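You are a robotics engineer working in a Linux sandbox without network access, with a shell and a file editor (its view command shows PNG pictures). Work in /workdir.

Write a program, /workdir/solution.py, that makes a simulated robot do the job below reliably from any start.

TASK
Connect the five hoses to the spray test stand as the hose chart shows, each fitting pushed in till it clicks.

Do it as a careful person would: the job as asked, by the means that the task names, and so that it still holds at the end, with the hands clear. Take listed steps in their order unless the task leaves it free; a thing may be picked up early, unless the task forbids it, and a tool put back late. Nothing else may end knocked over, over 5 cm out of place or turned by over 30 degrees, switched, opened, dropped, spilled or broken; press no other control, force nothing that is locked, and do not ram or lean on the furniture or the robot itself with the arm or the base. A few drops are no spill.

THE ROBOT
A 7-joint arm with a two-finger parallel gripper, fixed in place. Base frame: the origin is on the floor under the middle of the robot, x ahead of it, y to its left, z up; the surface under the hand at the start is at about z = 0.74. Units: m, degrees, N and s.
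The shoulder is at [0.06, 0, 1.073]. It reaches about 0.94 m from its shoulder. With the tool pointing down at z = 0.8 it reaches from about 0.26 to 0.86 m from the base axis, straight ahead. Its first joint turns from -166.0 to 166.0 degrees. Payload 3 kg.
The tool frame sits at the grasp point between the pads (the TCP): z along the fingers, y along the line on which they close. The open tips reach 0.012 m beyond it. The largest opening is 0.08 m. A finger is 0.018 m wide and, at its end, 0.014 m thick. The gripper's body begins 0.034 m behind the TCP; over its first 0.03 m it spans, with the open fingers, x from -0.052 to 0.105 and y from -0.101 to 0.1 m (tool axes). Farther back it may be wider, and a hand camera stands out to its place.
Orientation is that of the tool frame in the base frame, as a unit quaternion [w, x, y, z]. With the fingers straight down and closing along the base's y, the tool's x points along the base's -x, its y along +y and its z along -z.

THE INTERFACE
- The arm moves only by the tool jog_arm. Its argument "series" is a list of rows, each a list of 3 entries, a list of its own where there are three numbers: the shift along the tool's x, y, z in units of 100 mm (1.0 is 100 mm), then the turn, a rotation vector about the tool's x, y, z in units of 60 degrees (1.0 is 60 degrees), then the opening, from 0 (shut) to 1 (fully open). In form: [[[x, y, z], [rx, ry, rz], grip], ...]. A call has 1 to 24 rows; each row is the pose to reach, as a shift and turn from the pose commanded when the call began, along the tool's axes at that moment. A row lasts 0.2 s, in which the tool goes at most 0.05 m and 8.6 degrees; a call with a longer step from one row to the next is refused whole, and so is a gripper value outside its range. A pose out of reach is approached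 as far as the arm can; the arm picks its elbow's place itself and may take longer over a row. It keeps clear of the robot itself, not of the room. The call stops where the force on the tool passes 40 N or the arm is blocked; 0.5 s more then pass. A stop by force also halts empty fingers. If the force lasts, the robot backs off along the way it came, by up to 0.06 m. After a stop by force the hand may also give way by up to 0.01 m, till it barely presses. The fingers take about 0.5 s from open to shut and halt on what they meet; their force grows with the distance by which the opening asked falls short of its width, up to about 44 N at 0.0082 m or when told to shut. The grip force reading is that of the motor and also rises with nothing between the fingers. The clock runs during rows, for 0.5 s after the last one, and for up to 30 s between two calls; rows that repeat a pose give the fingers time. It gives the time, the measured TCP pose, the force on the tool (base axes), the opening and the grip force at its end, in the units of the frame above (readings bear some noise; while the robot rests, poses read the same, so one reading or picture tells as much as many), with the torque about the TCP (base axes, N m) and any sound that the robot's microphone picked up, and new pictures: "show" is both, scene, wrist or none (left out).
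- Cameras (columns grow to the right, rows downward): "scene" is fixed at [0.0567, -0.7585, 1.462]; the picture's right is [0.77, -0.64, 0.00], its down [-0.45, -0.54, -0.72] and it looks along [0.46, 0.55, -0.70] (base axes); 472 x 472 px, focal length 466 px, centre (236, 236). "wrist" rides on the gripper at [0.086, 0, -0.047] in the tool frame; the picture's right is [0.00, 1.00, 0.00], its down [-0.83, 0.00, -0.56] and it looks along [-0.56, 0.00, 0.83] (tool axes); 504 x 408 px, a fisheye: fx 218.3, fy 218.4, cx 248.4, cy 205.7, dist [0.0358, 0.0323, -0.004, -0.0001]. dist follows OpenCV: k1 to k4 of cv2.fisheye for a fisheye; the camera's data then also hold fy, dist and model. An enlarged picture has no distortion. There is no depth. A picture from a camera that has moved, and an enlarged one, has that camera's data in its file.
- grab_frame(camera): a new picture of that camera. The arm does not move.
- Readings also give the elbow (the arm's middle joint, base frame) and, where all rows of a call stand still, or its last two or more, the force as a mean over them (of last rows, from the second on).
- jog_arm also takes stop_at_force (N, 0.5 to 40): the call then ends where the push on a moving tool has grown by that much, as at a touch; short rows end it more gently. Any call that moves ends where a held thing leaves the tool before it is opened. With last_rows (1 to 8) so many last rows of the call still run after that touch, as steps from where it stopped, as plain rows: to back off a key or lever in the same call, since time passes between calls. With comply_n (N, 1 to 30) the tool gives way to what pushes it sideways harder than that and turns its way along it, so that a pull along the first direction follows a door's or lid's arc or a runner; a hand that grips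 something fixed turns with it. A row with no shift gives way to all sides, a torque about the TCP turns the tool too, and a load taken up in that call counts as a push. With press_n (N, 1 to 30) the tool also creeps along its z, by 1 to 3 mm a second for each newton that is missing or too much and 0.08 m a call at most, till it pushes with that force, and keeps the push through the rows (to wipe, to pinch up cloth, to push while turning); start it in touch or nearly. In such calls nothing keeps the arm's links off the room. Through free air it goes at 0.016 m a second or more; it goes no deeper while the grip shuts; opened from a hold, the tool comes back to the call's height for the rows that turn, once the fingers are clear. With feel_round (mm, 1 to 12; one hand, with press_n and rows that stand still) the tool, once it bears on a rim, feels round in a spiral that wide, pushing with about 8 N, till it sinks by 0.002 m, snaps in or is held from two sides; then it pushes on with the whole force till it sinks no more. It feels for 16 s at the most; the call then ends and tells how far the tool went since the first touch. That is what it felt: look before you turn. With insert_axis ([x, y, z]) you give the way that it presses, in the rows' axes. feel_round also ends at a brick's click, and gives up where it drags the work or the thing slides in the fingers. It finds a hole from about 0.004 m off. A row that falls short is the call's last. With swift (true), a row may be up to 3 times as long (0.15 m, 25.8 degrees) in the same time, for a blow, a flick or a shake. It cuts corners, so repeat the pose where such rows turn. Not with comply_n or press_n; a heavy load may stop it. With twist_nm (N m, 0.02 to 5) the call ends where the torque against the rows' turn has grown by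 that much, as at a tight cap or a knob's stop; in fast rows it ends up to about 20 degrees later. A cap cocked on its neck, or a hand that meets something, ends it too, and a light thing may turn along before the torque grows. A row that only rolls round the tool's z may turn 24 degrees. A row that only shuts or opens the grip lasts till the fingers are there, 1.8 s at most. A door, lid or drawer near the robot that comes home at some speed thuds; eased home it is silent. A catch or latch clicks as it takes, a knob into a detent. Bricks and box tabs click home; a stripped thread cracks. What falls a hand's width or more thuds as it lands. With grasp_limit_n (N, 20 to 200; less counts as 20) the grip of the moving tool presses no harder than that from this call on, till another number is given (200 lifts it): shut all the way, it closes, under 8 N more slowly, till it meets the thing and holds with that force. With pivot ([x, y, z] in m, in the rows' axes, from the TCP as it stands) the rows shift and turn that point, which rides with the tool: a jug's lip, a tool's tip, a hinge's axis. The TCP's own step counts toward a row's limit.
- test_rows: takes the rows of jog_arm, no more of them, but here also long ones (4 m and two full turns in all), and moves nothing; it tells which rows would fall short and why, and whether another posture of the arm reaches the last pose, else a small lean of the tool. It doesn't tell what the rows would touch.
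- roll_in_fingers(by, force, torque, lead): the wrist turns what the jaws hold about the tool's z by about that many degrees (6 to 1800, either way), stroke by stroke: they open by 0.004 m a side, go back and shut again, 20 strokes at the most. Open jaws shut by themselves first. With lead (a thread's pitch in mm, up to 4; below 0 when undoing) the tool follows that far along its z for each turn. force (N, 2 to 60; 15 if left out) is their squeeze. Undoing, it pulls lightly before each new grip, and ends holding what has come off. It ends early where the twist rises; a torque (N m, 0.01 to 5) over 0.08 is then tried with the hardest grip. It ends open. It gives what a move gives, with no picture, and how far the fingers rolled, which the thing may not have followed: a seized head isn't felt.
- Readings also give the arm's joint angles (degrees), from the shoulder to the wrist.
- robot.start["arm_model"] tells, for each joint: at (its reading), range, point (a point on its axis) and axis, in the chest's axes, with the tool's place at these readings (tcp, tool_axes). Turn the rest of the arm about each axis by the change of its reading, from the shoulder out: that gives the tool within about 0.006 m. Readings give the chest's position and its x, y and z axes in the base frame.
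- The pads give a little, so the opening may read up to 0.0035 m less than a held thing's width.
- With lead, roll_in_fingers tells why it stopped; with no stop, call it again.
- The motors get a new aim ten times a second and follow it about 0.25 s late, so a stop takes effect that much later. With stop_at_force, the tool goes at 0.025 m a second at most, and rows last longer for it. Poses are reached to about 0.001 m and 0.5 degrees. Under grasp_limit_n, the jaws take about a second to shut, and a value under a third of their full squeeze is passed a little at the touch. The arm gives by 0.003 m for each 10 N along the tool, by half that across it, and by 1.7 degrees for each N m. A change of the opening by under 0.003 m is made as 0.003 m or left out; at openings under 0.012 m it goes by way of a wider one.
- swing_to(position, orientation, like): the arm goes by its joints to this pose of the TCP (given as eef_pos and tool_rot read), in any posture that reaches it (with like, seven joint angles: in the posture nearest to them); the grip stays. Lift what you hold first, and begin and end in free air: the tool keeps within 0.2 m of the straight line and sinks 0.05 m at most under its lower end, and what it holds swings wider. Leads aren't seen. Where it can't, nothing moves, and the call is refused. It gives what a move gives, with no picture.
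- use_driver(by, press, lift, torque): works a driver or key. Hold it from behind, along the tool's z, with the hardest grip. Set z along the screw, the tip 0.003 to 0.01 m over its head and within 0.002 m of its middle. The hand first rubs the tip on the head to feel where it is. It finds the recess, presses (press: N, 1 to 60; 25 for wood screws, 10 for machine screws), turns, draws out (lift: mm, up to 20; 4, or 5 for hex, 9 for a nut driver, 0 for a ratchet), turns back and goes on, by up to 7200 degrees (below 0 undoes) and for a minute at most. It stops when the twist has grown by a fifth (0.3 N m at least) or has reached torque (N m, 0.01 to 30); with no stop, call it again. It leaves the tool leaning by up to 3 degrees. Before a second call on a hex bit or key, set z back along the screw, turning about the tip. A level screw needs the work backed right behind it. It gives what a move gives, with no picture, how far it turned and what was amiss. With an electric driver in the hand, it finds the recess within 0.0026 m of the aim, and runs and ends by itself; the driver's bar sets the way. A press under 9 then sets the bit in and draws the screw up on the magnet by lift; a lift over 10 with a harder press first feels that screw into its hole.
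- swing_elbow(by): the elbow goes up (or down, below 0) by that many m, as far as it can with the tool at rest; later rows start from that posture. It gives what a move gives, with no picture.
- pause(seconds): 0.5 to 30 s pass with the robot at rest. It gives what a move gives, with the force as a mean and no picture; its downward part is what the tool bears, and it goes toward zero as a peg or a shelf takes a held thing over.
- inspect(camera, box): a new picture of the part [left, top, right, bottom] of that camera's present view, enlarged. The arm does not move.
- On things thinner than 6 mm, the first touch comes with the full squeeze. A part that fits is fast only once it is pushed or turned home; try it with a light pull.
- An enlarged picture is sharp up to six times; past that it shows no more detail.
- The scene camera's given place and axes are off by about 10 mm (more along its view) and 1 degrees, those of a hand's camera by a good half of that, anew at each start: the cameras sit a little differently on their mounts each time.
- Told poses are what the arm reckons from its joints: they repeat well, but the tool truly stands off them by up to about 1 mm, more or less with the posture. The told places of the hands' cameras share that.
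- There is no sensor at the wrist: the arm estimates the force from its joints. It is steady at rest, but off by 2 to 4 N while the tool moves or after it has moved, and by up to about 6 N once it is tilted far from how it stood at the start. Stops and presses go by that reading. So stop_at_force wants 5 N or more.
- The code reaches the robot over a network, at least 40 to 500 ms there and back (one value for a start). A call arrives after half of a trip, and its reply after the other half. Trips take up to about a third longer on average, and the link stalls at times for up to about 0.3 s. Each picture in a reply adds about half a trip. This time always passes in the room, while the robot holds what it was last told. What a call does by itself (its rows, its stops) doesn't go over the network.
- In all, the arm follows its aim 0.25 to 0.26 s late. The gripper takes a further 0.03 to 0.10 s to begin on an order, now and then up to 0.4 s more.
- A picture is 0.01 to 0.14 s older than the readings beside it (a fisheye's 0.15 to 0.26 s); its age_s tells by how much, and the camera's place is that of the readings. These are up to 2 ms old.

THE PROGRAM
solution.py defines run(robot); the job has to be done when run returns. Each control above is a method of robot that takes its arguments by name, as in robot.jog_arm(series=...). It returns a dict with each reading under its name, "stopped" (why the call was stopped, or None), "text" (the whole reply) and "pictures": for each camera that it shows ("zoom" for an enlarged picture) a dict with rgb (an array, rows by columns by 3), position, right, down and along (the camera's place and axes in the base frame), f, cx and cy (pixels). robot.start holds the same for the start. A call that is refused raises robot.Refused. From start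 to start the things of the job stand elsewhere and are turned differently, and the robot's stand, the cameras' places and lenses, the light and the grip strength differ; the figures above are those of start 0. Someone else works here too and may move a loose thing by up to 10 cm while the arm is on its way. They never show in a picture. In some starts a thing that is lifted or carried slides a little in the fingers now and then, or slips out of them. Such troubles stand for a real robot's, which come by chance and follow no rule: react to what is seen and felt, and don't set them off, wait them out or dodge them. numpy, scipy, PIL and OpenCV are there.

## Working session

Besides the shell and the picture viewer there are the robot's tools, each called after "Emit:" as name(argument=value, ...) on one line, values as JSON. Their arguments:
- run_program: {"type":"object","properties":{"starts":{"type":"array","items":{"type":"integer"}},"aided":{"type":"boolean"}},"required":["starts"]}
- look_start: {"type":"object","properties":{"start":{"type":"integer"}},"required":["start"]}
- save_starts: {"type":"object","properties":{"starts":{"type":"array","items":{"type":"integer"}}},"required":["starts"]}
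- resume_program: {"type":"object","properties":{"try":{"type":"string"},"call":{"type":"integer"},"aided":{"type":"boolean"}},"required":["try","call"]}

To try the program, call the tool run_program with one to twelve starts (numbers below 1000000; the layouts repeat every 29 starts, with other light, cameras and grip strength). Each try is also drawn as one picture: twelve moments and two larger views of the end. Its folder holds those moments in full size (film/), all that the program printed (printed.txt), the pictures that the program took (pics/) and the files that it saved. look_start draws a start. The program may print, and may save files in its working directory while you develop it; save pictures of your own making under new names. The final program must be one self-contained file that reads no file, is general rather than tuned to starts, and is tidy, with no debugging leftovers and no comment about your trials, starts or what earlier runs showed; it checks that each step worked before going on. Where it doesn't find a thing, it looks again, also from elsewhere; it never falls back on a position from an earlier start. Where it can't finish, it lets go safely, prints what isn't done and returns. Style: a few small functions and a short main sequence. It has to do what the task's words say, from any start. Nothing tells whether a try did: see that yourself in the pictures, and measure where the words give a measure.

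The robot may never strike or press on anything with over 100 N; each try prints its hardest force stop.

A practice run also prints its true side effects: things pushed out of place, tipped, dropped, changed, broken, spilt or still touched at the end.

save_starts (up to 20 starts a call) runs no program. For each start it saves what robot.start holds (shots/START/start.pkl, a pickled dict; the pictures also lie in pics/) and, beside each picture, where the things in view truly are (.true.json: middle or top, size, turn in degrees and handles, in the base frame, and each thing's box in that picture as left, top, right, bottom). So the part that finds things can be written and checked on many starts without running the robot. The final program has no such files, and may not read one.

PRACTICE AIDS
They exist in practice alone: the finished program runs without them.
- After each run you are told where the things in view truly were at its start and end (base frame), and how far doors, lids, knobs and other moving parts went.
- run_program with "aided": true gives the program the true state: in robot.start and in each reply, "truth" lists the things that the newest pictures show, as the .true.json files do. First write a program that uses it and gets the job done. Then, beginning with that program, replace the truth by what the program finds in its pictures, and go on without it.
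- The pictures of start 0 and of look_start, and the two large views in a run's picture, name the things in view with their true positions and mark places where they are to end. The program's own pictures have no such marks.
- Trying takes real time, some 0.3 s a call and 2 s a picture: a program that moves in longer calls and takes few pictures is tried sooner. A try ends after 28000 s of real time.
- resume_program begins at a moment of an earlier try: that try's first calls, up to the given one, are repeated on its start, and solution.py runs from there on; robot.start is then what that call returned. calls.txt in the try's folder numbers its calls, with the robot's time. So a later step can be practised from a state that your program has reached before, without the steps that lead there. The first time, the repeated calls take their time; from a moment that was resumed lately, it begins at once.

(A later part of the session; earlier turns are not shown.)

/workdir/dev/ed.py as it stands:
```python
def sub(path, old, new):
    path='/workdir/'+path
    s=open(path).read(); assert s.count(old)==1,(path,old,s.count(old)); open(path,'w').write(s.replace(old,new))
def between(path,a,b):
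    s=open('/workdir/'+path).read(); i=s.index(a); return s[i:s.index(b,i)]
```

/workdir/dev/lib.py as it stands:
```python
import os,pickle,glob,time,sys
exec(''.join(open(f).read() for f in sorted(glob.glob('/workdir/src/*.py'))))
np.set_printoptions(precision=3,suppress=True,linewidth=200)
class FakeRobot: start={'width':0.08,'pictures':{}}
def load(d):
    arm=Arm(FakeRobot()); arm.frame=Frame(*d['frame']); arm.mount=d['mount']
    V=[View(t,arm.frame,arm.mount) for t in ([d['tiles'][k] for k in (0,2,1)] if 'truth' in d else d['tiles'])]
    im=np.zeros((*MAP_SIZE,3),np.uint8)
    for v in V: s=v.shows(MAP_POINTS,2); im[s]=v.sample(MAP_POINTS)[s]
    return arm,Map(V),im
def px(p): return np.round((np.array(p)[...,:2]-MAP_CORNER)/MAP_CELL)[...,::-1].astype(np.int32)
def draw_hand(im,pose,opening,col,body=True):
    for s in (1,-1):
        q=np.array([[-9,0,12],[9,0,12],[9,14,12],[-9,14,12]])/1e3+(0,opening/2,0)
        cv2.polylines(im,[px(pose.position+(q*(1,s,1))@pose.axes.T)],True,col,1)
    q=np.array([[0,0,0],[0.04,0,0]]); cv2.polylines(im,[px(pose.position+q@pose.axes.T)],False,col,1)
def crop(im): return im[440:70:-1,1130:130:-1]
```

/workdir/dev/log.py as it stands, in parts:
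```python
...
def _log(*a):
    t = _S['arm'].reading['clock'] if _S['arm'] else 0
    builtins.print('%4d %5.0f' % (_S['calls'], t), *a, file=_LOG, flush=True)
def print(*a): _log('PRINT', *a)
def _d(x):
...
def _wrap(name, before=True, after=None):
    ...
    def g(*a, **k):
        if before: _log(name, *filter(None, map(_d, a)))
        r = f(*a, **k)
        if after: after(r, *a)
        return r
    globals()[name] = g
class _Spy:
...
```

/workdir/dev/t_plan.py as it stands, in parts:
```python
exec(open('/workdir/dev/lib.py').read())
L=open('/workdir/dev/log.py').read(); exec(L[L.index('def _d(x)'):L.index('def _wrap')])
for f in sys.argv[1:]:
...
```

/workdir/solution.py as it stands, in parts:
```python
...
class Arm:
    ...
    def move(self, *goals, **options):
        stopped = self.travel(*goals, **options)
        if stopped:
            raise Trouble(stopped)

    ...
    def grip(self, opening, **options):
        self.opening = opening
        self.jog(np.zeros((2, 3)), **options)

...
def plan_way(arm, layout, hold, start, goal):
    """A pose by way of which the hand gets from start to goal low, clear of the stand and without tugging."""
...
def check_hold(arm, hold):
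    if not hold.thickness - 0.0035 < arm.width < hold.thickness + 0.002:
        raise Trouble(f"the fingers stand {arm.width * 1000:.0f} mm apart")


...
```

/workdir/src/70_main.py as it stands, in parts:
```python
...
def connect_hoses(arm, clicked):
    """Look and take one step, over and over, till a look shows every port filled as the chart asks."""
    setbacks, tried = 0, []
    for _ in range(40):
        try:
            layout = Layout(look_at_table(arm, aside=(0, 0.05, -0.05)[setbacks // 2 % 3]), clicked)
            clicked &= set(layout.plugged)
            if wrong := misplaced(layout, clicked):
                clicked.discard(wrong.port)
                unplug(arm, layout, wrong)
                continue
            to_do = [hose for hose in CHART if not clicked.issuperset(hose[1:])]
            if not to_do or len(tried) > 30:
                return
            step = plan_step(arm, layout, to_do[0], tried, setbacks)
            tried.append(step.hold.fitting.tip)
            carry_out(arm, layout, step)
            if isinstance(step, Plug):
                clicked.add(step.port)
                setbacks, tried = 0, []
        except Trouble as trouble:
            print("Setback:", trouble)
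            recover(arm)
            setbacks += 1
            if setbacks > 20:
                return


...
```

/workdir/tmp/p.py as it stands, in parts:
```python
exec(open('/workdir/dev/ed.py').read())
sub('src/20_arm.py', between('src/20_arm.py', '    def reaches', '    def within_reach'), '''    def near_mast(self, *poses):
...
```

```bash
cd /workdir; for s in 156 164; do echo == $s; cut -c1-200 runs/030_start$s/log.txt | grep -v "LAYOUT" | head -32; done
```

```text
== 156
  30    40      jog_arm P(-269.7,-339.9,11.4|0,0,0) F [0. 1. 2.] w0.0 row 15: changed by as much as was asked; the comma 
  30    40 table 0.7405 seen 0.7411
  30    40 survey [0.629  0.0816 0.7405] 0.15 [ 0.001   0.0036 -0.0006  0.002  -0.0058 -0.0064]
  37    46 shift_hose yellow(-147,-719,h-84,f0.83) s31 t0 k0 c0.09 -> P(-260.0,-529.0,13.0|-90,0,0)
  50    79 PRINT Setback: a pose is out of reach
  65   125 shift_hose yellow(-146,-45,h94,f0.89) s31 t0 k0 c0.10 -> P(-260.0,-529.0,13.0|-90,0,0)
  77   158 PRINT Setback: a pose is out of reach
  92   202 shift_hose yellow(-150,-562,h-91,f0.83) s60 t0 k0 c0.13 -> P(-250.0,-520.0,13.0|-90,0,0)
 115   249 shift_hose red(-93,-768,h-99,f0.92) s79 t0 k0 c0.32 -> P(40.0,140.0,13.0|0,0,0)
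 136   296 rake_out green(-49,-12,h94,f0.93) s60 t0 k0 P(-30.0,-71.1,15.7|0,25,0) P(-115.0,-71.1,15.7|0,25,0)
 151   326 shift_hose green(-173,-33,h139,f0.93) s31 t0 k0 c0.26 -> P(9.0,210.0,13.0|0,0,0)
 172   369 rake_out blue(-90,-123,h99,f0.92) s60 t0 k0 P(-65.4,-183.0,14.9|0,15,0) P(-115.0,-183.0,14.9|0,15,0)
 186   395 shift_hose blue(-132,-123,h96,f0.92) s31 t0 k0 c0.18 -> P(113.2,214.5,13.0|30,0,0)
 206   440 plug yellow(-182,-130,h109,f0.89) s31 t0 k0 9 (0, 0)
 236   504      home True 11.9 [-0.3 -0.2] 5 5 7 10 15 16 18 15 15 0 [-1. -5. -2.] j6 57
 244   512 plug yellow(-154,-212,h88,f0.88) s31 t0 k0 6 (0, 0)
 266   556      home True 11.7 [-0.2 -1.1] 6 8 10 12 14 17 16 15 16 4 [-5. -4. -3.] j6 36
 274   564 plug red(-267,137,h178,f0.92) s31 t0 k0 8 (0, 0)
 304   626      home True 12.1 [-0.3  0.1] 7 7 9 13 16 18 19 18 18 18 7 [-7. -1. -2.] j6 45
 312   634 plug red(-166,-254,h88,f0.92) s31 t0 k0 5 (0, 0)
 335   677      home True 12.5 [-0.5 -1.1] 7 7 9 12 15 18 17 16 16 6 [-7. -0. -4.] j6 34
 343   685 plug blue(-282,30,h-159,f0.92) s31 t0 k0 7 (0, 0)
 371   748      home True 12.0 [-0.3 -0. ] 8 9 11 14 17 19 22 18 18 4 [-5. -2. -1.] j6 40
 379   756 plug blue(-171,-122,h94,f0.92) s32 t10 k0 3 (10, 0)
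 392   790      jog_arm P(-30.0,-229.9,42.2|0,9,0) F [-3. -1.  1.] w14.5 row 8: changed by as much as was asked; the comman 
 404   802      home True 11.4 [-0.3 -0.5] 7 8 9 12 13 17 19 21 19 18 21 3 [-4.  1. -5.] j6 15
 412   810 plug green(38,214,h4,f0.92) s32 t10 k0 2 (10, 0)
 439   862      home True 12.0 [-0.5  0.9] 9 10 14 16 18 21 22 18 19 5 [-5. -0. -4.] j6 16
 447   870 plug green(-169,17,h103,f0.92) s35 t26 k0 1 (26, 0)
 468   912      home True 12.0 [-0.2 -0.6] 7 10 12 14 18 14 15 15 3 [-4. -2. -4.] j6 6
 476   921 plug yellow(-252,-577,h-93,f0.86) s31 t0 k0 4 (0, 0)
 506   982      home True 12.9 [-0.4  0.4] 7 9 11 12 16 19 17 18 18 4 [-4. -2. -2.] j6 36
== 164
  30    48      jog_arm P(-170.0,-340.5,11.1|0,0,0) F [-0.  0.  2.] w0.0 row 16: changed by as much as was asked; the comma 
  30    48 table 0.7401 seen 0.7410
  30    48 survey [-0.1295  0.7296  0.7401] 89.97 [-0.0077 -0.0018 -0.0077 -0.0069  0.0028 -0.0039]
  37    56 shift_hose red(-120,-732,h-100,f0.92) s69 t0 k0 c0.12 -> P(-260.0,70.0,13.0|90,0,0)
  59   108 shift_hose green(-110,-261,h-94,f0.93) s60 t0 k0 c0.12 -> P(-110.0,208.0,13.0|60,0,0)
  80   155 shift_hose blue(-157,-101,h103,f0.91) s31 t0 k0 c0.18 -> P(-300.0,259.0,13.0|90,0,0)
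  93   194 PRINT Setback: a pose is out of reach
 106   227 shift_hose blue(-180,-158,h101,f0.88) s69 t0 k0 c0.23 -> P(-300.0,230.0,13.0|90,0,0)
 112   247 PRINT Setback: the fingers stand 0 mm apart
 120   256 shift_hose blue(-180,-158,h101,f0.89) s69 t0 k-15 c0.26 -> P(-300.0,170.0,13.0|90,0,0)
 128   278 PRINT Setback: the fingers stand 0 mm apart
 136   287 shift_hose blue(-334,-210,h-169,f0.93) s31 t0F k0 c0.25 -> P(-300.0,-569.0,13.0|90,0,0)
 157   338 plug yellow(-140,48,h79,f0.85) s34 t22 k0 9 (22, 0)
 184   403      home True 12.2 [ 0.8 -0.8] 6 6 9 13 16 19 17 18 -4 [ 4. -5. -3.] j6 43
 192   412 plug yellow(-155,-213,h87,f0.90) s31 t0 k0 6 (0, 0)
 215   462      home True 12.3 [ 0.7 -0.5] 5 7 10 12 16 19 19 18 18 2 [-2. -2. -4.] j6 50
 223   472 plug red(-258,-247,h-93,f0.92) s31 t4 k0 8 (4, 0)
 253   534      home True 13.7 [ 0.6 -1. ] 7 5 6 11 15 17 17 16 17 19 -1 [ 1. -3. -4.] j6 53
 261   543 plug red(-169,-253,h94,f0.91) s31 t0 k0 5 (0, 0)
 285   592      home True 12.9 [ 0.4 -0.4] 5 4 9 11 15 17 14 15 15 3 [-4.  1. -2.] j6 48
 293   600 plug blue(-291,-598,h-92,f0.92) s31 t0 k0 7 (0, 0)
 318   660      home True 12.4 [ 0.6 -0.6] 6 6 10 13 16 19 15 15 20 -4 [ 5. -2. -4.] j6 57
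 326   669 plug blue(-158,-130,h79,f0.92) s32 t10 k0 3 (10, 0)
 348   716      home True 12.3 [ 0.5 -0.1] 5 7 11 13 14 17 14 14 3 [-3.  0. -1.] j6 29
 356   726 plug green(-82,260,h64,f0.90) s32 t10 k0 2 (10, 0)
 382   784      home True 12.3 [0.5 0. ] 6 7 10 12 16 18 17 17 17 4 [-5.  1. -2.] j6 30
 390   794 plug green(-171,15,h103,f0.92) s35 t26 k0 1 (26, 0)
 415   844      home True 15.3 [0.6 0.2] 6 6 10 11 14 16 17 16 16 16 2 [-2.  0. -5.] j6 6
 423   855 plug yellow(-266,-720,h-100,f0.79) s31 t0 k0 4 (0, 0)
 450   920      home True 12.7 [ 0.6 -0.1] 7 7 11 15 17 20 17 17 19 0 [-0.  0. -1.] j6 45
 458   928 plug yellow(-166,114,h94,f0.85) s32 t10 k0 0 (10, 0)
 479   974      home True 11.9 [0.6 0.1] 6 8 11 13 17 17 17 18 21 -2 [ 2.  5. -4.] j6 32
```

```bash
cd /workdir; for s in 150 169 165; do echo == $s; cut -c1-200 runs/030_start$s/log.txt | grep -B4 -A3 "PRINT S" | grep -v LAYOUT; done; for s in runs/030_start*; do echo $s $(tail -1 $s/log.txt); done
```

```text
== 150
 262   474 plug red(-163,-253,h88,f0.92) s31 t0 k0 5 (0, 0)
 287   518      home True 12.6 [-0.2 -0.6] 7 6 8 11 11 14 17 16 16 18 3 [-3. -0. -4.] j6 30
 295   526 plug blue(-273,171,h-168,f0.91) s31 t0 k0 7 (0, 0)
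 310   573 PRINT Setback: a pose is out of reach
 320   592 plug blue(-152,-112,h49,f0.93) s31 t0 k0 7 (0, 0)
 347   647      home True 12.6 [ 0.  -1.1] 6 6 8 10 13 14 17 16 16 16 5 [-5. -2. -1.] j6 40
== 169
  83   148 shift_hose yellow(-159,-631,h-79,f0.83) s31 t0 k0 c0.10 -> P(-270.0,-529.0,13.0|-90,0,0)
 106   200 rake_out green(-23,61,h73,f0.90) s60 t0 k0 P(-18.5,6.3,15.7|0,25,0) P(-115.0,6.3,15.7|0,25,0)
 114   224 PRINT Setback: a pose is out of reach
 122   237 shift_hose green(-109,80,h96,f0.92) s31 t0 k0 c0.09 -> P(49.0,290.0,13.0|0,0,0)
--
 308   594      jog_arm P(-31.5,-480.4,41.5|0,1,0) F [-2.  1.  0.] w14.7 row 8: changed by as much as was asked; the comman 
 314   608      jog_arm P(-26.9,-480.5,38.3|0,1,0) F [-9. -1.  0.] w14.7 row 4: it sank and bears again, or is held from tw 
 334   628      home False 15.8 [-0.  -1.7] 5 9 12 17 3 7 11 14 17 17 20 23 27 28 30 32 32 33 34 34 34 34 24 26 7 [-7. -6. -3.] j6 38
 334   628 pull_out blue(-268,57,h-168,f0.91) s31 t2 k0
 342   655 PRINT Setback: the fitting did not click
 349   662 plug blue(-282,131,h-173,f0.91) s31 t0 k0 7 (0, 0)
 368   717      jog_arm P(-30.9,-480.6,41.3|0,0,0) F [-3.  1.  1.] w14.7 row 8: changed by as much as was asked; the comman 
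== 165
 174   297 shift_hose red(-122,-640,h-95,f0.91) s31 t0 k0 c0.11 -> P(58.1,218.1,13.0|45,0,0)
 196   337 plug yellow(-241,-578,h-91,f0.79) s33 t18 k0 9 (18, 0)
 201   351      jog_arm P(-240.1,-545.2,19.8|-91,17,0) F [-1.  2.  2.] w23.8 row 8: changed by as much as was asked; the comman 
 201   351 PRINT Setback: something lies under the fingers
 208   357 plug yellow(-240,-578,h-91,f0.79) s33 t18 k0 9 (18, 0)
 213   371      jog_arm P(-239.3,-545.1,19.7|-91,17,0) F [-2.  1.  2.] w23.8 row 7: changed by as much as was asked; the comman 
 213   371 PRINT Setback: something lies under the fingers
 220   378 plug yellow(-239,-65,h94,f0.89) s33 t16 k0 9 (16, 0)
 251   436      home True 13.4 [-0.2 -0.4] 8 8 12 13 17 18 21 18 19 20 2 [-2. -7. -4.] j6 46
runs/030_start145 470 854 PRINT All five hoses are connected.
runs/030_start150 532 959 PRINT All five hoses are connected.
runs/030_start152 462 720 PRINT All five hoses are connected.
runs/030_start153 450 805 PRINT All five hoses are connected.
runs/030_start156 546 1042 PRINT All five hoses are connected.
runs/030_start161 498 857 PRINT All five hoses are connected.
runs/030_start162 438 744 PRINT All five hoses are connected.
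runs/030_start164 487 984 PRINT All five hoses are connected.
runs/030_start165 561 906 PRINT All five hoses are connected.
runs/030_start169 566 1055 PRINT All five hoses are connected.
runs/030_start170 471 821 PRINT All five hoses are connected.
runs/030_start173 434 754 PRINT All five hoses are connected.
```

```bash
cd /workdir; ls runs/030_start156 | head -30; sed -n 38,66p runs/030_start156/calls.txt | cut -c1-330
```

```text
calls.txt
film
film.png
log.txt
map001.pkl
map002.pkl
map004.pkl
map006.pkl
map008.pkl
map010.pkl
map012.pkl
map014.pkl
map016.pkl
map018.pkl
map020.pkl
map022.pkl
map024.pkl
map026.pkl
map028.pkl
map030.pkl
map032.pkl
map034.pkl
map036.pkl
map038.pkl
near003.pkl
near005.pkl
near007.pkl
near009.pkl
near011.pkl
near013.pkl
38 51.4 s swing_to
39 52.4 s jog_arm
40 52.6 s inspect
41 59.3 s jog_arm
42 61.6 s jog_arm
43 62.6 s jog_arm
44 63.6 s jog_arm
45 65.0 s jog_arm
46 66.9 s jog_arm
47 72.3 s jog_arm
48 77.0 s jog_arm
49 78.1 s jog_arm
50 79.1 s jog_arm
51 84.5 s jog_arm
52 90.0 s jog_arm
53 95.6 s jog_arm
54 101.3 s jog_arm
55 106.8 s jog_arm
56 112.4 s jog_arm
57 117.4 s jog_arm
58 118.8 s jog_arm
59 119.9 s jog_arm
60 121.3 s jog_arm
61 123.8 s swing_to
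62 124.8 s jog_arm
63 125.1 s inspect
64 125.5 s inspect
65 125.9 s inspect
66 130.7 s swing_to
```

```bash
cd /workdir; sed -n 82,137p runs/030_start164/calls.txt | cut -c1-260
```

```text
82 163.8 s jog_arm
83 164.2 s inspect
84 171.0 s jog_arm
85 173.6 s jog_arm
86 174.8 s jog_arm
87 175.9 s jog_arm
88 177.4 s jog_arm
89 179.6 s jog_arm
90 184.6 s jog_arm
91 187.5 s jog_arm
92 192.8 s jog_arm
93 193.9 s jog_arm
94 199.6 s jog_arm
95 202.0 s jog_arm
96 207.8 s jog_arm
97 213.7 s jog_arm
98 218.2 s jog_arm
99 219.6 s jog_arm
100 221.0 s jog_arm
101 222.5 s jog_arm
102 226.3 s swing_to
103 227.4 s jog_arm
104 228.0 s inspect
105 228.6 s inspect
106 229.2 s inspect
107 234.7 s swing_to
108 235.8 s jog_arm
109 236.2 s inspect
110 243.1 s jog_arm
111 245.6 s jog_arm
112 247.1 s jog_arm
113 248.7 s jog_arm
114 250.0 s jog_arm
115 251.5 s jog_arm
116 255.4 s swing_to
117 256.5 s jog_arm
118 256.9 s inspect
119 257.6 s inspect
120 258.1 s inspect
121 263.5 s swing_to
122 264.6 s jog_arm
123 265.1 s inspect
124 271.9 s jog_arm
125 274.2 s jog_arm
126 275.4 s jog_arm
127 276.5 s jog_arm
128 278.2 s jog_arm
129 279.7 s jog_arm
130 281.2 s jog_arm
131 282.7 s jog_arm
132 286.3 s swing_to
133 287.4 s jog_arm
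134 287.9 s inspect
135 288.5 s inspect
136 289.1 s inspect
137 295.2 s swing_to
```

```bash
cd /workdir; python - <<'E'
exec(open('/workdir/dev/ed.py').read())
sub('dev/log.py', "            return r\n        return call", """            if 'out of reach' in r.get('text', '') and 'eef_pos' in r:
                a = _S['arm']; old = a.reading; a.reading = r
                t = r['text']; i = t.index('out of reach')
                _log('     OOR', n, _d(a.pose), np.round(r['joint angles']), 'rows', len(k.get('series', [])), repr(t[max(0, i - 90):i + 110]))
                a.reading = old
            return r
        return call""")
E
cat src/*.py dev/log.py > solution.py; python -c "import ast;ast.parse(open('/workdir/solution.py').read())"
```

```text
(no output)
```

Emit:
run_program(starts=[156,164,150,169])

```text
start 156: the program ran to its end; ended at 879 s after 485 calls; force stops 0; side effects: none; picture: runs/031_start156/film.png
truly, at the start (base frame, m): green hose middle [0.592, -0.084, 0.744]; green hose fitting middle [0.582, 0.046, 0.748], turned -120.0 degrees; green hose fitting middle [0.601, -0.214, 0.748], turned -108.0 degrees; blue hose middle [0.584, -0.268, 0.745]; blue hose fitting middle [0.55, -0.061, 0.748], turned -155.0 degrees; blue hose fitting middle [0.596, -0.477, 0.748], turned -86.0 degrees; red hose middle [0.568, -0.499, 0.743]; red hose fitting middle [0.61, -0.335, 0.748], turned 170.0 degrees; red hose fitting middle [0.54, -0.668, 0.748], turned -172.0 degrees; yellow hose middle [0.504, -0.294, 0.745]; yellow hose fitting middle [0.456, -0.067, 0.748], turned -178.0 degrees; yellow hose fitting middle [0.588, -0.514, 0.749], turned 1.0 degrees; yellow hose middle [0.454, -0.385, 0.743]; yellow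 hose fitting middle [0.429, -0.15, 0.748], turned -167.0 degrees; yellow hose fitting middle [0.48, -0.619, 0.748], turned -162.0 degrees
truly, at the end (base frame, m): green hose middle [0.551, -0.053, 0.769]; green hose fitting middle [0.62, -0.1, 0.776], turned -76.0 degrees; green hose fitting middle [0.62, -0.01, 0.776], turned 85.0 degrees; blue hose middle [0.528, -0.276, 0.759]; blue hose fitting middle [0.62, -0.15, 0.776], turned -88.0 degrees; blue hose fitting middle [0.619, -0.4, 0.776], turned 93.0 degrees; red hose middle [0.54, -0.358, 0.763]; red hose fitting middle [0.62, -0.45, 0.776], turned -88.0 degrees; red hose fitting middle [0.62, -0.27, 0.776], turned 92.0 degrees; yellow hose middle [0.509, -0.434, 0.754]; yellow hose fitting middle [0.62, -0.55, 0.776], turned 86.0 degrees; yellow hose fitting middle [0.62, -0.32, 0.776], turned 90.0 degrees; yellow hose middle [0.522, -0.069, 0.756]; yellow hose fitting middle [0.62, 0.08, 0.776], turned -91.0 degrees; yellow hose fitting middle [0.62, -0.22, 0.776], turned -54.0 degrees

start 164: the program ran to its end; ended at 926 s after 458 calls; force stops 0; side effects: none; picture: runs/031_start164/film.png
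truly, at the start (base frame, m): green hose middle [-0.02, 0.631, 0.744]; green hose fitting middle [-0.15, 0.641, 0.748], turned -52.0 degrees; green hose fitting middle [0.111, 0.622, 0.748], turned -34.0 degrees; blue hose middle [0.194, 0.634, 0.743]; blue hose fitting middle [-0.008, 0.577, 0.748], turned -65.0 degrees; blue hose fitting middle [0.395, 0.698, 0.748], turned -65.0 degrees; red hose middle [0.415, 0.652, 0.746]; red hose fitting middle [0.256, 0.711, 0.748], turned -27.0 degrees; red hose fitting middle [0.581, 0.614, 0.748], turned -87.0 degrees; yellow hose middle [0.071, 0.529, 0.745]; yellow hose fitting middle [-0.158, 0.586, 0.748], turned -104.0 degrees; yellow hose fitting middle [0.301, 0.482, 0.748], turned -4.0 degrees; yellow hose middle [0.339, 0.48, 0.743]; yellow hose fitting middle [0.155, 0.38, 0.748], turned -23.0 degrees; yellow hose fitting middle [0.566, 0.469, 0.748], turned -99.0 degrees
truly, at the end (base frame, m): green hose middle [0.003, 0.65, 0.768]; green hose fitting middle [-0.04, 0.72, 0.776], turned -1.0 degrees; green hose fitting middle [0.05, 0.72, 0.776], turned -2.0 degrees; blue hose middle [0.223, 0.627, 0.76]; blue hose fitting middle [0.1, 0.72, 0.776], turned 0.0 degrees; blue hose fitting middle [0.35, 0.72, 0.776], turned 0.0 degrees; red hose middle [0.308, 0.64, 0.764]; red hose fitting middle [0.4, 0.721, 0.776], turned 11.0 degrees; red hose fitting middle [0.22, 0.721, 0.776], turned -180.0 degrees; yellow hose middle [0.383, 0.609, 0.755]; yellow hose fitting middle [0.5, 0.721, 0.776], turned 169.0 degrees; yellow hose fitting middle [0.27, 0.72, 0.776], turned -180.0 degrees; yellow hose middle [0.02, 0.623, 0.756]; yellow hose fitting middle [-0.13, 0.72, 0.776], turned -2.0 degrees; yellow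 hose fitting middle [0.17, 0.72, 0.776], turned -155.0 degrees

start 150: the program ran to its end; ended at 879 s after 504 calls; force stops 0; side effects: none; picture: runs/031_start150/film.png
truly, at the start (base frame, m): green hose middle [0.489, -0.044, 0.744]; green hose fitting middle [0.49, 0.087, 0.748], turned -138.0 degrees; green hose fitting middle [0.488, -0.174, 0.748], turned -140.0 degrees; blue hose middle [0.51, -0.274, 0.743]; blue hose fitting middle [0.501, -0.064, 0.748], turned -165.0 degrees; blue hose fitting middle [0.518, -0.484, 0.748], turned -167.0 degrees; red hose middle [0.558, -0.554, 0.743]; red hose fitting middle [0.529, -0.386, 0.748], turned -157.0 degrees; red hose fitting middle [0.574, -0.724, 0.748], turned -162.0 degrees; yellow hose middle [0.421, -0.288, 0.743]; yellow hose fitting middle [0.438, -0.053, 0.748], turned -179.0 degrees; yellow hose fitting middle [0.404, -0.523, 0.748], turned -178.0 degrees; yellow hose middle [0.361, -0.343, 0.743]; yellow hose fitting middle [0.379, -0.108, 0.748], turned -179.0 degrees; yellow hose fitting middle [0.343, -0.577, 0.748], turned -179.0 degrees
truly, at the end (base frame, m): green hose middle [0.501, -0.103, 0.767]; green hose fitting middle [0.57, -0.06, 0.776], turned -92.0 degrees; green hose fitting middle [0.57, -0.15, 0.776], turned 116.0 degrees; blue hose middle [0.477, -0.326, 0.759]; blue hose fitting middle [0.57, -0.45, 0.776], turned 89.0 degrees; blue hose fitting middle [0.57, -0.2, 0.776], turned 91.0 degrees; red hose middle [0.49, -0.408, 0.763]; red hose fitting middle [0.57, -0.5, 0.776], turned -84.0 degrees; red hose fitting middle [0.57, -0.32, 0.776], turned 91.0 degrees; yellow hose middle [0.459, -0.483, 0.754]; yellow hose fitting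 middle [0.57, -0.37, 0.776], turned -87.0 degrees; yellow hose fitting middle [0.57, -0.6, 0.776], turned -167.0 degrees; yellow hose middle [0.472, -0.119, 0.756]; yellow hose fitting middle [0.57, 0.03, 0.776], turned -84.0 degrees; yellow hose fitting middle [0.57, -0.27, 0.776], turned 161.0 degrees

start 169: the program ran to its end; ended at 864 s after 465 calls; force stops 0; side effects: none; picture: runs/031_start169/film.png
truly, at the start (base frame, m): green hose middle [0.518, -0.055, 0.744]; green hose fitting middle [0.549, 0.072, 0.748], turned -161.0 degrees; green hose fitting middle [0.486, -0.182, 0.748], turned -162.0 degrees; blue hose middle [0.455, -0.321, 0.743]; blue hose fitting middle [0.449, -0.111, 0.748], turned -169.0 degrees; blue hose fitting middle [0.46, -0.532, 0.748], turned -170.0 degrees; red hose middle [0.506, -0.5, 0.743]; red hose fitting middle [0.467, -0.334, 0.748], turned -153.0 degrees; red hose fitting middle [0.544, -0.667, 0.748], turned -151.0 degrees; yellow hose middle [0.367, -0.351, 0.743]; yellow hose fitting middle [0.317, -0.121, 0.748], turned -163.0 degrees; yellow hose fitting middle [0.417, -0.581, 0.748], turned -162.0 degrees; yellow hose middle [0.423, -0.235, 0.743]; yellow hose fitting middle [0.425, 0.0, 0.748], turned -175.0 degrees; yellow hose fitting middle [0.421, -0.471, 0.748], turned -175.0 degrees
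truly, at the end (base frame, m): green hose middle [0.501, -0.103, 0.767]; green hose fitting middle [0.57, -0.15, 0.776], turned -45.0 degrees; green hose fitting middle [0.57, -0.06, 0.776], turned 87.0 degrees; blue hose middle [0.478, -0.326, 0.759]; blue hose fitting middle [0.57, -0.45, 0.776], turned 1.0 degrees; blue hose fitting middle [0.57, -0.2, 0.776], turned 84.0 degrees; red hose middle [0.489, -0.408, 0.762]; red hose fitting middle [0.57, -0.5, 0.776], turned -18.0 degrees; red hose fitting middle [0.57, -0.32, 0.776], turned 90.0 degrees; yellow hose middle [0.472, -0.118, 0.756]; yellow hose fitting middle [0.57, 0.03, 0.776], turned -87.0 degrees; yellow hose fitting middle [0.57, -0.27, 0.776], turned 177.0 degrees; yellow hose middle [0.459, -0.483, 0.754]; yellow hose fitting middle [0.57, -0.37, 0.776], turned -89.0 degrees; yellow hose fitting middle [0.57, -0.6, 0.776], turned 125.0 degrees
```

```bash
cd /workdir; grep -H -B1 "OOR\|PRINT S" runs/031_start*/log.txt | cut -c10-380; for s in 156 164; do head -8 runs/031_start$s/log.txt | cut -c1-170; done
```

```text
start150/log.txt- 135   240 shift_hose red(-133,-395,h100,f0.93) s31 t0 k0 c0.07 -> P(149.0,280.0,13.0|0,0,0)
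start150/log.txt: 145   270      OOR jog_arm P(-195.4,5.7,374.5|31,0,0) [-32. -50.  31. 149.  24.  78. -48.] rows 12 "int angles: [-31.9, -50.2, 30.8, 149.4, 23.6, 77.5, -48.0]\nelbow: [-0.0849, 0.14, 1.3301]\nout of reach, approached as far as the arm can: row 1 (row 1: the arm would meet the robot's body; short by 0."

start164/log.txt-  80   154 shift_hose blue(-160,-102,h109,f0.91) s31 t0 k0 c0.18 -> P(-300.0,259.0,13.0|90,0,0)
start164/log.txt:  90   188      OOR jog_arm P(-300.9,51.4,235.7|89,0,0) [159.  -3. -40. 136.  -2.  46. -59.] rows 24 "oint angles: [159.3, -2.8, -40.0, 136.4, -2.3, 45.6, -58.8]\nelbow: [0.0341, 0.066, 1.392]\nout of reach, approached as far as the arm can: row 14 (row 14: the arm would meet the robot's body; short by "
start164/log.txt:  91   189      OOR jog_arm P(-300.8,51.0,235.9|89,0,0) [159.  -3. -40. 136.  -2.  46. -59.] rows 7 "oint angles: [159.3, -2.8, -40.0, 136.4, -2.3, 45.6, -58.8]\nelbow: [0.0341, 0.066, 1.392]\nout of reach, approached as far as the arm can: row 1 (row 1: the arm would meet the robot's body; short by 0."
start164/log.txt:  91   189 PRINT Setback: a pose is out of reach

start164/log.txt- 322   661 plug green(-82,260,h64,f0.90) s32 t10 k0 2 (10, 0)
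start164/log.txt: 333   692      OOR jog_arm P(-154.5,151.0,294.2|-79,9,0) [120.  25.   4.  89. -12.  70. 118.] rows 20 "oint angles: [119.7, 25.0, 4.1, 88.8, -11.6, 70.2, 117.6]\nelbow: [-0.0479, 0.1779, 1.324]\nout of reach, approached as far as the arm can: row 20 (row 20: the arm would meet the robot's body; short by "

start164/log.txt- 389   789 plug yellow(-266,-718,h-100,f0.82) s31 t0 k0 4 (0, 0)
start164/log.txt: 401   824      OOR jog_arm P(-178.7,170.8,505.3|-86,0,0) [126.  22.  -5.  62.   2.  96. 119.] rows 5 "oint angles: [126.4, 22.3, -4.7, 62.4, 2.0, 95.5, 118.6]\nelbow: [-0.0511, 0.1621, 1.3341]\nout of reach, approached as far as the arm can: row 3 (row 3: the arm would meet the robot's body; short by 0."
  30    41      jog_arm P(-269.8,-339.9,13.0|0,0,0) F [-3.  2.  8.] w0.0 row 14: changed by as much as was asked; the comma 
  30    41 table 0.7406 seen 0.7396
  30    41 survey [0.6286 0.0815 0.7406] 0.16 [ 0.0007  0.0035 -0.001   0.0027 -0.005  -0.0064]
  37    47 LAYOUT 2 plugged  loose g(-27,-314,-85) g(-49,-12,94) b(-31,-578,-84) b(-87,-120,109) r(-13,-393,70) r(-94,-767,-100) y(-203,-208,97) y(-175,-125,94) y(-34,-61
  37    47 shift_hose yellow(-148,-718,h-85,f0.82) s31 t0 k0 c0.09 -> P(-260.0,-529.0,13.0|-90,0,0)
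  59    94 LAYOUT 4 plugged  loose g(-27,-314,-85) g(-49,-11,94) b(-87,-120,109) b(-32,-577,-85) r(-13,-393,69) r(-94,-767,-100) y(-175,-125,94) y(-263,-46,88) y(-261,-55
  59    94 shift_hose red(-94,-767,h-100,f0.92) s79 t0 k0 c0.29 -> P(60.0,140.0,13.0|0,0,0)
  81   141 LAYOUT 6 plugged  loose g(-27,-314,-85) g(-49,-12,94) b(-79,-121,94) b(-27,-581,-82) r(-246,134,-175) r(137,145,5) y(-182,-130,109) y(-267,-46,94) y(-261,-559,
  30    48      jog_arm P(-170.0,-340.6,12.9|0,0,0) F [-3.  2.  5.] w0.0 row 14: changed by as much as was asked; the comma 
  30    48 table 0.7402 seen 0.7393
  30    48 survey [-0.1295  0.7295  0.7402] 89.99 [-0.0078 -0.0018 -0.0076 -0.0069  0.003  -0.0042]
  37    56 LAYOUT 2 plugged  loose g(-110,-261,-94) g(-87,41,86) b(-27,-545,-76) b(-157,-101,103) r(-10,-366,64) r(-120,-732,-100) y(-370,-276,157) y(-250,-452,-94) y(-14
  37    56 shift_hose red(-120,-732,h-100,f0.92) s69 t0 k0 c0.13 -> P(-260.0,70.0,13.0|90,0,0)
  59   107 LAYOUT 4 plugged  loose g(-110,-261,-94) g(-87,40,86) b(-25,-545,-70) b(-161,-102,109) r(-259,-247,-91) r(-263,137,94) y(-250,-452,-94) y(-369,-274,156) y(-139
  59   107 shift_hose green(-110,-261,h-94,f0.93) s60 t-10 k0 c0.16 -> P(-110.0,208.0,14.4|60,-10,0)
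  80   154 LAYOUT 6 plugged  loose g(-238,1,-126) g(-82,261,64) b(-25,-545,-70) b(-160,-102,109) r(-258,-246,-91) r(-263,137,94) y(-369,-274,156) y(-250,-452,-94) y(-139,
```

```bash
cd /workdir; cat dev/show.py | head -40; grep LAYOUT runs/030_start164/log.txt | head -8 | cut -c1-260; ls runs/030_start164/pics | sed -n 1,60p | tr '\n' ' '
```

```text
# usage: python dev/show.py run [n1 n2 ...] -> tmp/a.png, maps with traced hoses and robot circles (all maps if no numbers)
exec(open('/workdir/dev/lib.py').read())
def render(path, scale, trace):
    d=pickle.load(open(path,'rb')); arm,seen,im=load(d); im=im.copy()
    base=arm.frame.from_base(np.zeros(3))
    for r in (0.35,0.82): cv2.circle(im,tuple(int(v) for v in px(base)),int(r*1000),(255,255,255),1)
    if trace:
        lay=Layout(seen)
        for f in lay.loose+list(lay.plugged.values()):
            cv2.polylines(im,[px(seen.along_sight(f.hose,MAP_HEIGHT))],False,(0,0,0),1)
            cv2.line(im,*[tuple(int(v) for v in px(seen.along_sight(p,MAP_HEIGHT))) for p in (f.tip,f.point(0.045))],(255,0,255),1)
    out=cv2.resize(np.ascontiguousarray(im[:20:-1,1340:150:-1]),None,fx=scale,fy=scale,interpolation=cv2.INTER_AREA)
    cv2.putText(out,path[-22:-4].split('/')[-1]+' c%d'%d['call'],(int(600*scale),18),0,0.5,(255,255,255),1)
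    return out
if __name__=='__main__':
    ns=sys.argv[2:]
    fs=['/workdir/runs/%s/map%03d.pkl'%(sys.argv[1],int(n)) for n in ns] or sorted(glob.glob('/workdir/runs/%s/map*.pkl'%sys.argv[1]))[1:21]
    k=1 if len(fs)==1 else 2 if len(fs)<=6 else 4 if len(fs)>12 else 3
    ims=[render(f,min(1,1.35/k),bool(ns)) for f in fs]
    ims+=[ims[0]*0]*(-len(ims)%k)
    cv2.imwrite('/workdir/tmp/a.png',np.vstack([np.hstack(ims[i:i+k]) for i in range(0,len(ims),k)])[...,::-1])
  37    56 LAYOUT 2 plugged  loose g(-110,-261,-95) g(-87,40,86) b(-27,-545,-76) b(-160,-102,109) r(-10,-366,64) r(-120,-732,-100) y(-250,-452,-94) y(-369,-276,157) y(-139,48,79) y(-266,-719,-100)
  59   108 LAYOUT 4 plugged  loose g(-110,-261,-94) g(-87,40,86) b(-25,-545,-69) b(-160,-102,109) r(-259,-247,-91) r(-262,136,94) y(-369,-274,156) y(-250,-452,-93) y(-139,48,79) y(-265,-719,-100)
  80   155 LAYOUT 6 plugged  loose g(-239,1,-126) g(-82,261,64) b(-25,-545,-69) b(-157,-101,103) r(-259,-247,-91) r(-262,136,94) y(-250,-452,-94) y(-369,-275,156) y(-139,48,79) y(-265,-719,-99)
 106   227 LAYOUT 8 plugged  loose g(-239,1,-126) g(-82,261,64) b(-334,-210,-168) b(-180,-158,101) r(-262,136,94) r(-257,-247,-91) y(-369,-274,156) y(-250,-452,-94) y(-140,48,79) y(-266,-719,-100)
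 120   256 LAYOUT 10 plugged  loose g(-239,1,-126) g(-82,261,64) b(-334,-210,-168) b(-180,-158,101) r(-262,136,94) r(-258,-247,-93) y(-369,-274,156) y(-250,-452,-95) y(-139,48,79) y(-265,-717,-99)
 136   287 LAYOUT 12 plugged  loose g(-238,1,-127) g(-82,260,64) b(-334,-210,-169) b(-179,-157,100) r(-261,136,94) r(-257,-247,-92) y(-369,-276,158) y(-249,-453,-94) y(-139,48,79) y(-265,-717,-100)
 157   338 LAYOUT 14 plugged  loose g(-239,1,-126) g(-83,260,64) b(-291,-598,-92) b(-292,-138,85) r(-258,-247,-93) r(-262,136,94) y(-369,-275,156) y(-250,-453,-94) y(-140,48,79) y(-265,-717,-100)
 192   412 LAYOUT 16 plugged 9y10.5 loose g(-239,1,-126) g(-83,261,64) b(-292,-137,85) b(-292,-598,-93) r(-258,-247,-93) r(-262,136,94) y(-155,-213,87) y(-369,-273,154) y(-266,-719,-100)
000_scene.json 000_scene.png 000_wrist.json 000_wrist.png 002_wrist.json 002_wrist.png 006_zoom.json 006_zoom.png 009_zoom.json 009_zoom.png 013_zoom.json 013_zoom.png 017_zoom.json 017_zoom.png 020_zoom.json 020_zoom.png 024_zoom.json 024_zoom.png 029_zoom.json 029_zoom.png 030_zoom.json 030_zoom.png 032_zoom.json 032_zoom.png 044_zoom.json 044_zoom.png 045_zoom.json 045_zoom.png 046_zoom.json 046_zoom.png 050_zoom.json 050_zoom.png 073_zoom.json 073_zoom.png 074_zoom.json 074_zoom.png 075_zoom.json 075_zoom.png 079_zoom.json 079_zoom.png 100_zoom.json 100_zoom.png 101_zoom.json 101_zoom.png 102_zoom.json 102_zoom.png 106_zoom.json 106_zoom.png 132_zoom.json 132_zoom.png 133_zoom.json 133_zoom.png 134_zoom.json 134_zoom.png 137_zoom.json 137_zoom.png 148_zoom.json 148_zoom.png 149_zoom.json 149_zoom.png 
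```

```bash
cd /workdir; python dev/show.py 030_start164 8; python - <<'E'
import cv2,numpy as np
a=cv2.imread('/workdir/tmp/a.png'); b=cv2.imread('/workdir/runs/030_start164/pics/137_zoom.png')
print(a.shape,b.shape)
b=cv2.resize(b,(int(b.shape[1]*a.shape[0]/b.shape[0]),a.shape[0]))
o=np.hstack([a,b]); o=cv2.resize(o,None,fx=0.75,fy=0.75,interpolation=cv2.INTER_AREA)
cv2.imwrite('/workdir/tmp/b.png',o)
E
```

```text
(579, 1190, 3) (504, 504, 3)
```

View /workdir/tmp/b.png

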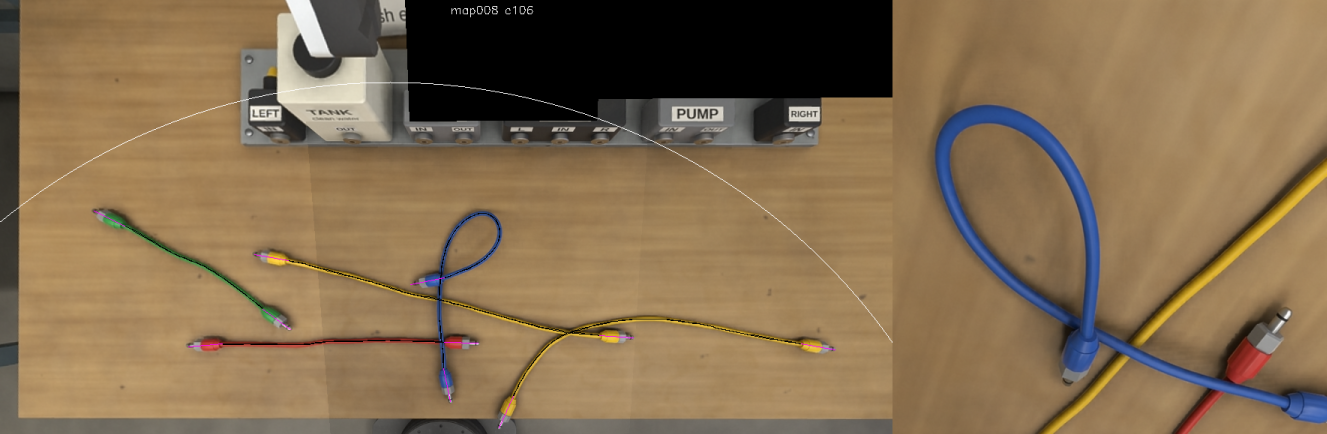

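```bash
cd /workdir; cat > dev/fault.py <<'E'

# ---- fault injection (development only)
_F = {'hang': 0, 'carry': 0, 'lay': 0, 'done': set()}
_rs = np.random.default_rng()
_F['at_hang'], _F['at_carry'], _F['at_unplug'] = _rs.integers(1, 8), _rs.integers(1, 9), _rs.integers(1, 10)
_ch = carry_hanging
def carry_hanging(arm, hold, goal):
    _F['hang'] += 1
    if _F['hang'] == _F['at_hang']:
        trav, n, leg = arm.travel, [0], _rs.integers(1, 3)
        def t(*g, **k):
            n[0] += 1
            if n[0] == leg:
                cut = max(1, int(len(g) * _rs.uniform(0.4, 1)))
                trav(*g[:cut], **k); _log('FAULT drop hanging', _d(arm.pose)); arm.grip(0.03); arm.grip(0.0)
                g = g[cut - 1:]
            return trav(*g, **k)
        arm.travel = t
        try: return _ch(arm, hold, goal)
        finally: del arm.travel
    return _ch(arm, hold, goal)
_ca = carry
def carry(arm, layout, hold, goal):
    _F['carry'] += 1
    if _F['carry'] == _F['at_carry']:
        via = plan_way(arm, layout, hold, arm.pose, goal)
        arm.move(via, *([goal] if _rs.random() < 0.5 else []), step=0.02, stop_at_force=14)
        _log('FAULT drop low', _d(arm.pose)); arm.grip(0.03); arm.grip(0.0)
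        arm.move(goal, step=0.02, stop_at_force=14)
        return check_hold(arm, hold)
    return _ca(arm, layout, hold, goal)
_mp = misplaced
def misplaced(layout, clicked):
    if len(clicked) == _F['at_unplug'] and 'u' not in _F['done']:
        _F['done'].add('u'); p = [9, 6, 8, 5, 7, 3, 2, 1, 4, 0][len(clicked) - 1]
        _log('FAULT forget click', p); clicked.discard(p)
    return _mp(layout, clicked)
E
sed -i 's/for _ in range(40):/for _ in range(100):/' src/70_main.py
cat src/*.py dev/log.py dev/fault.py > solution.py
```

```text
(no output)
```

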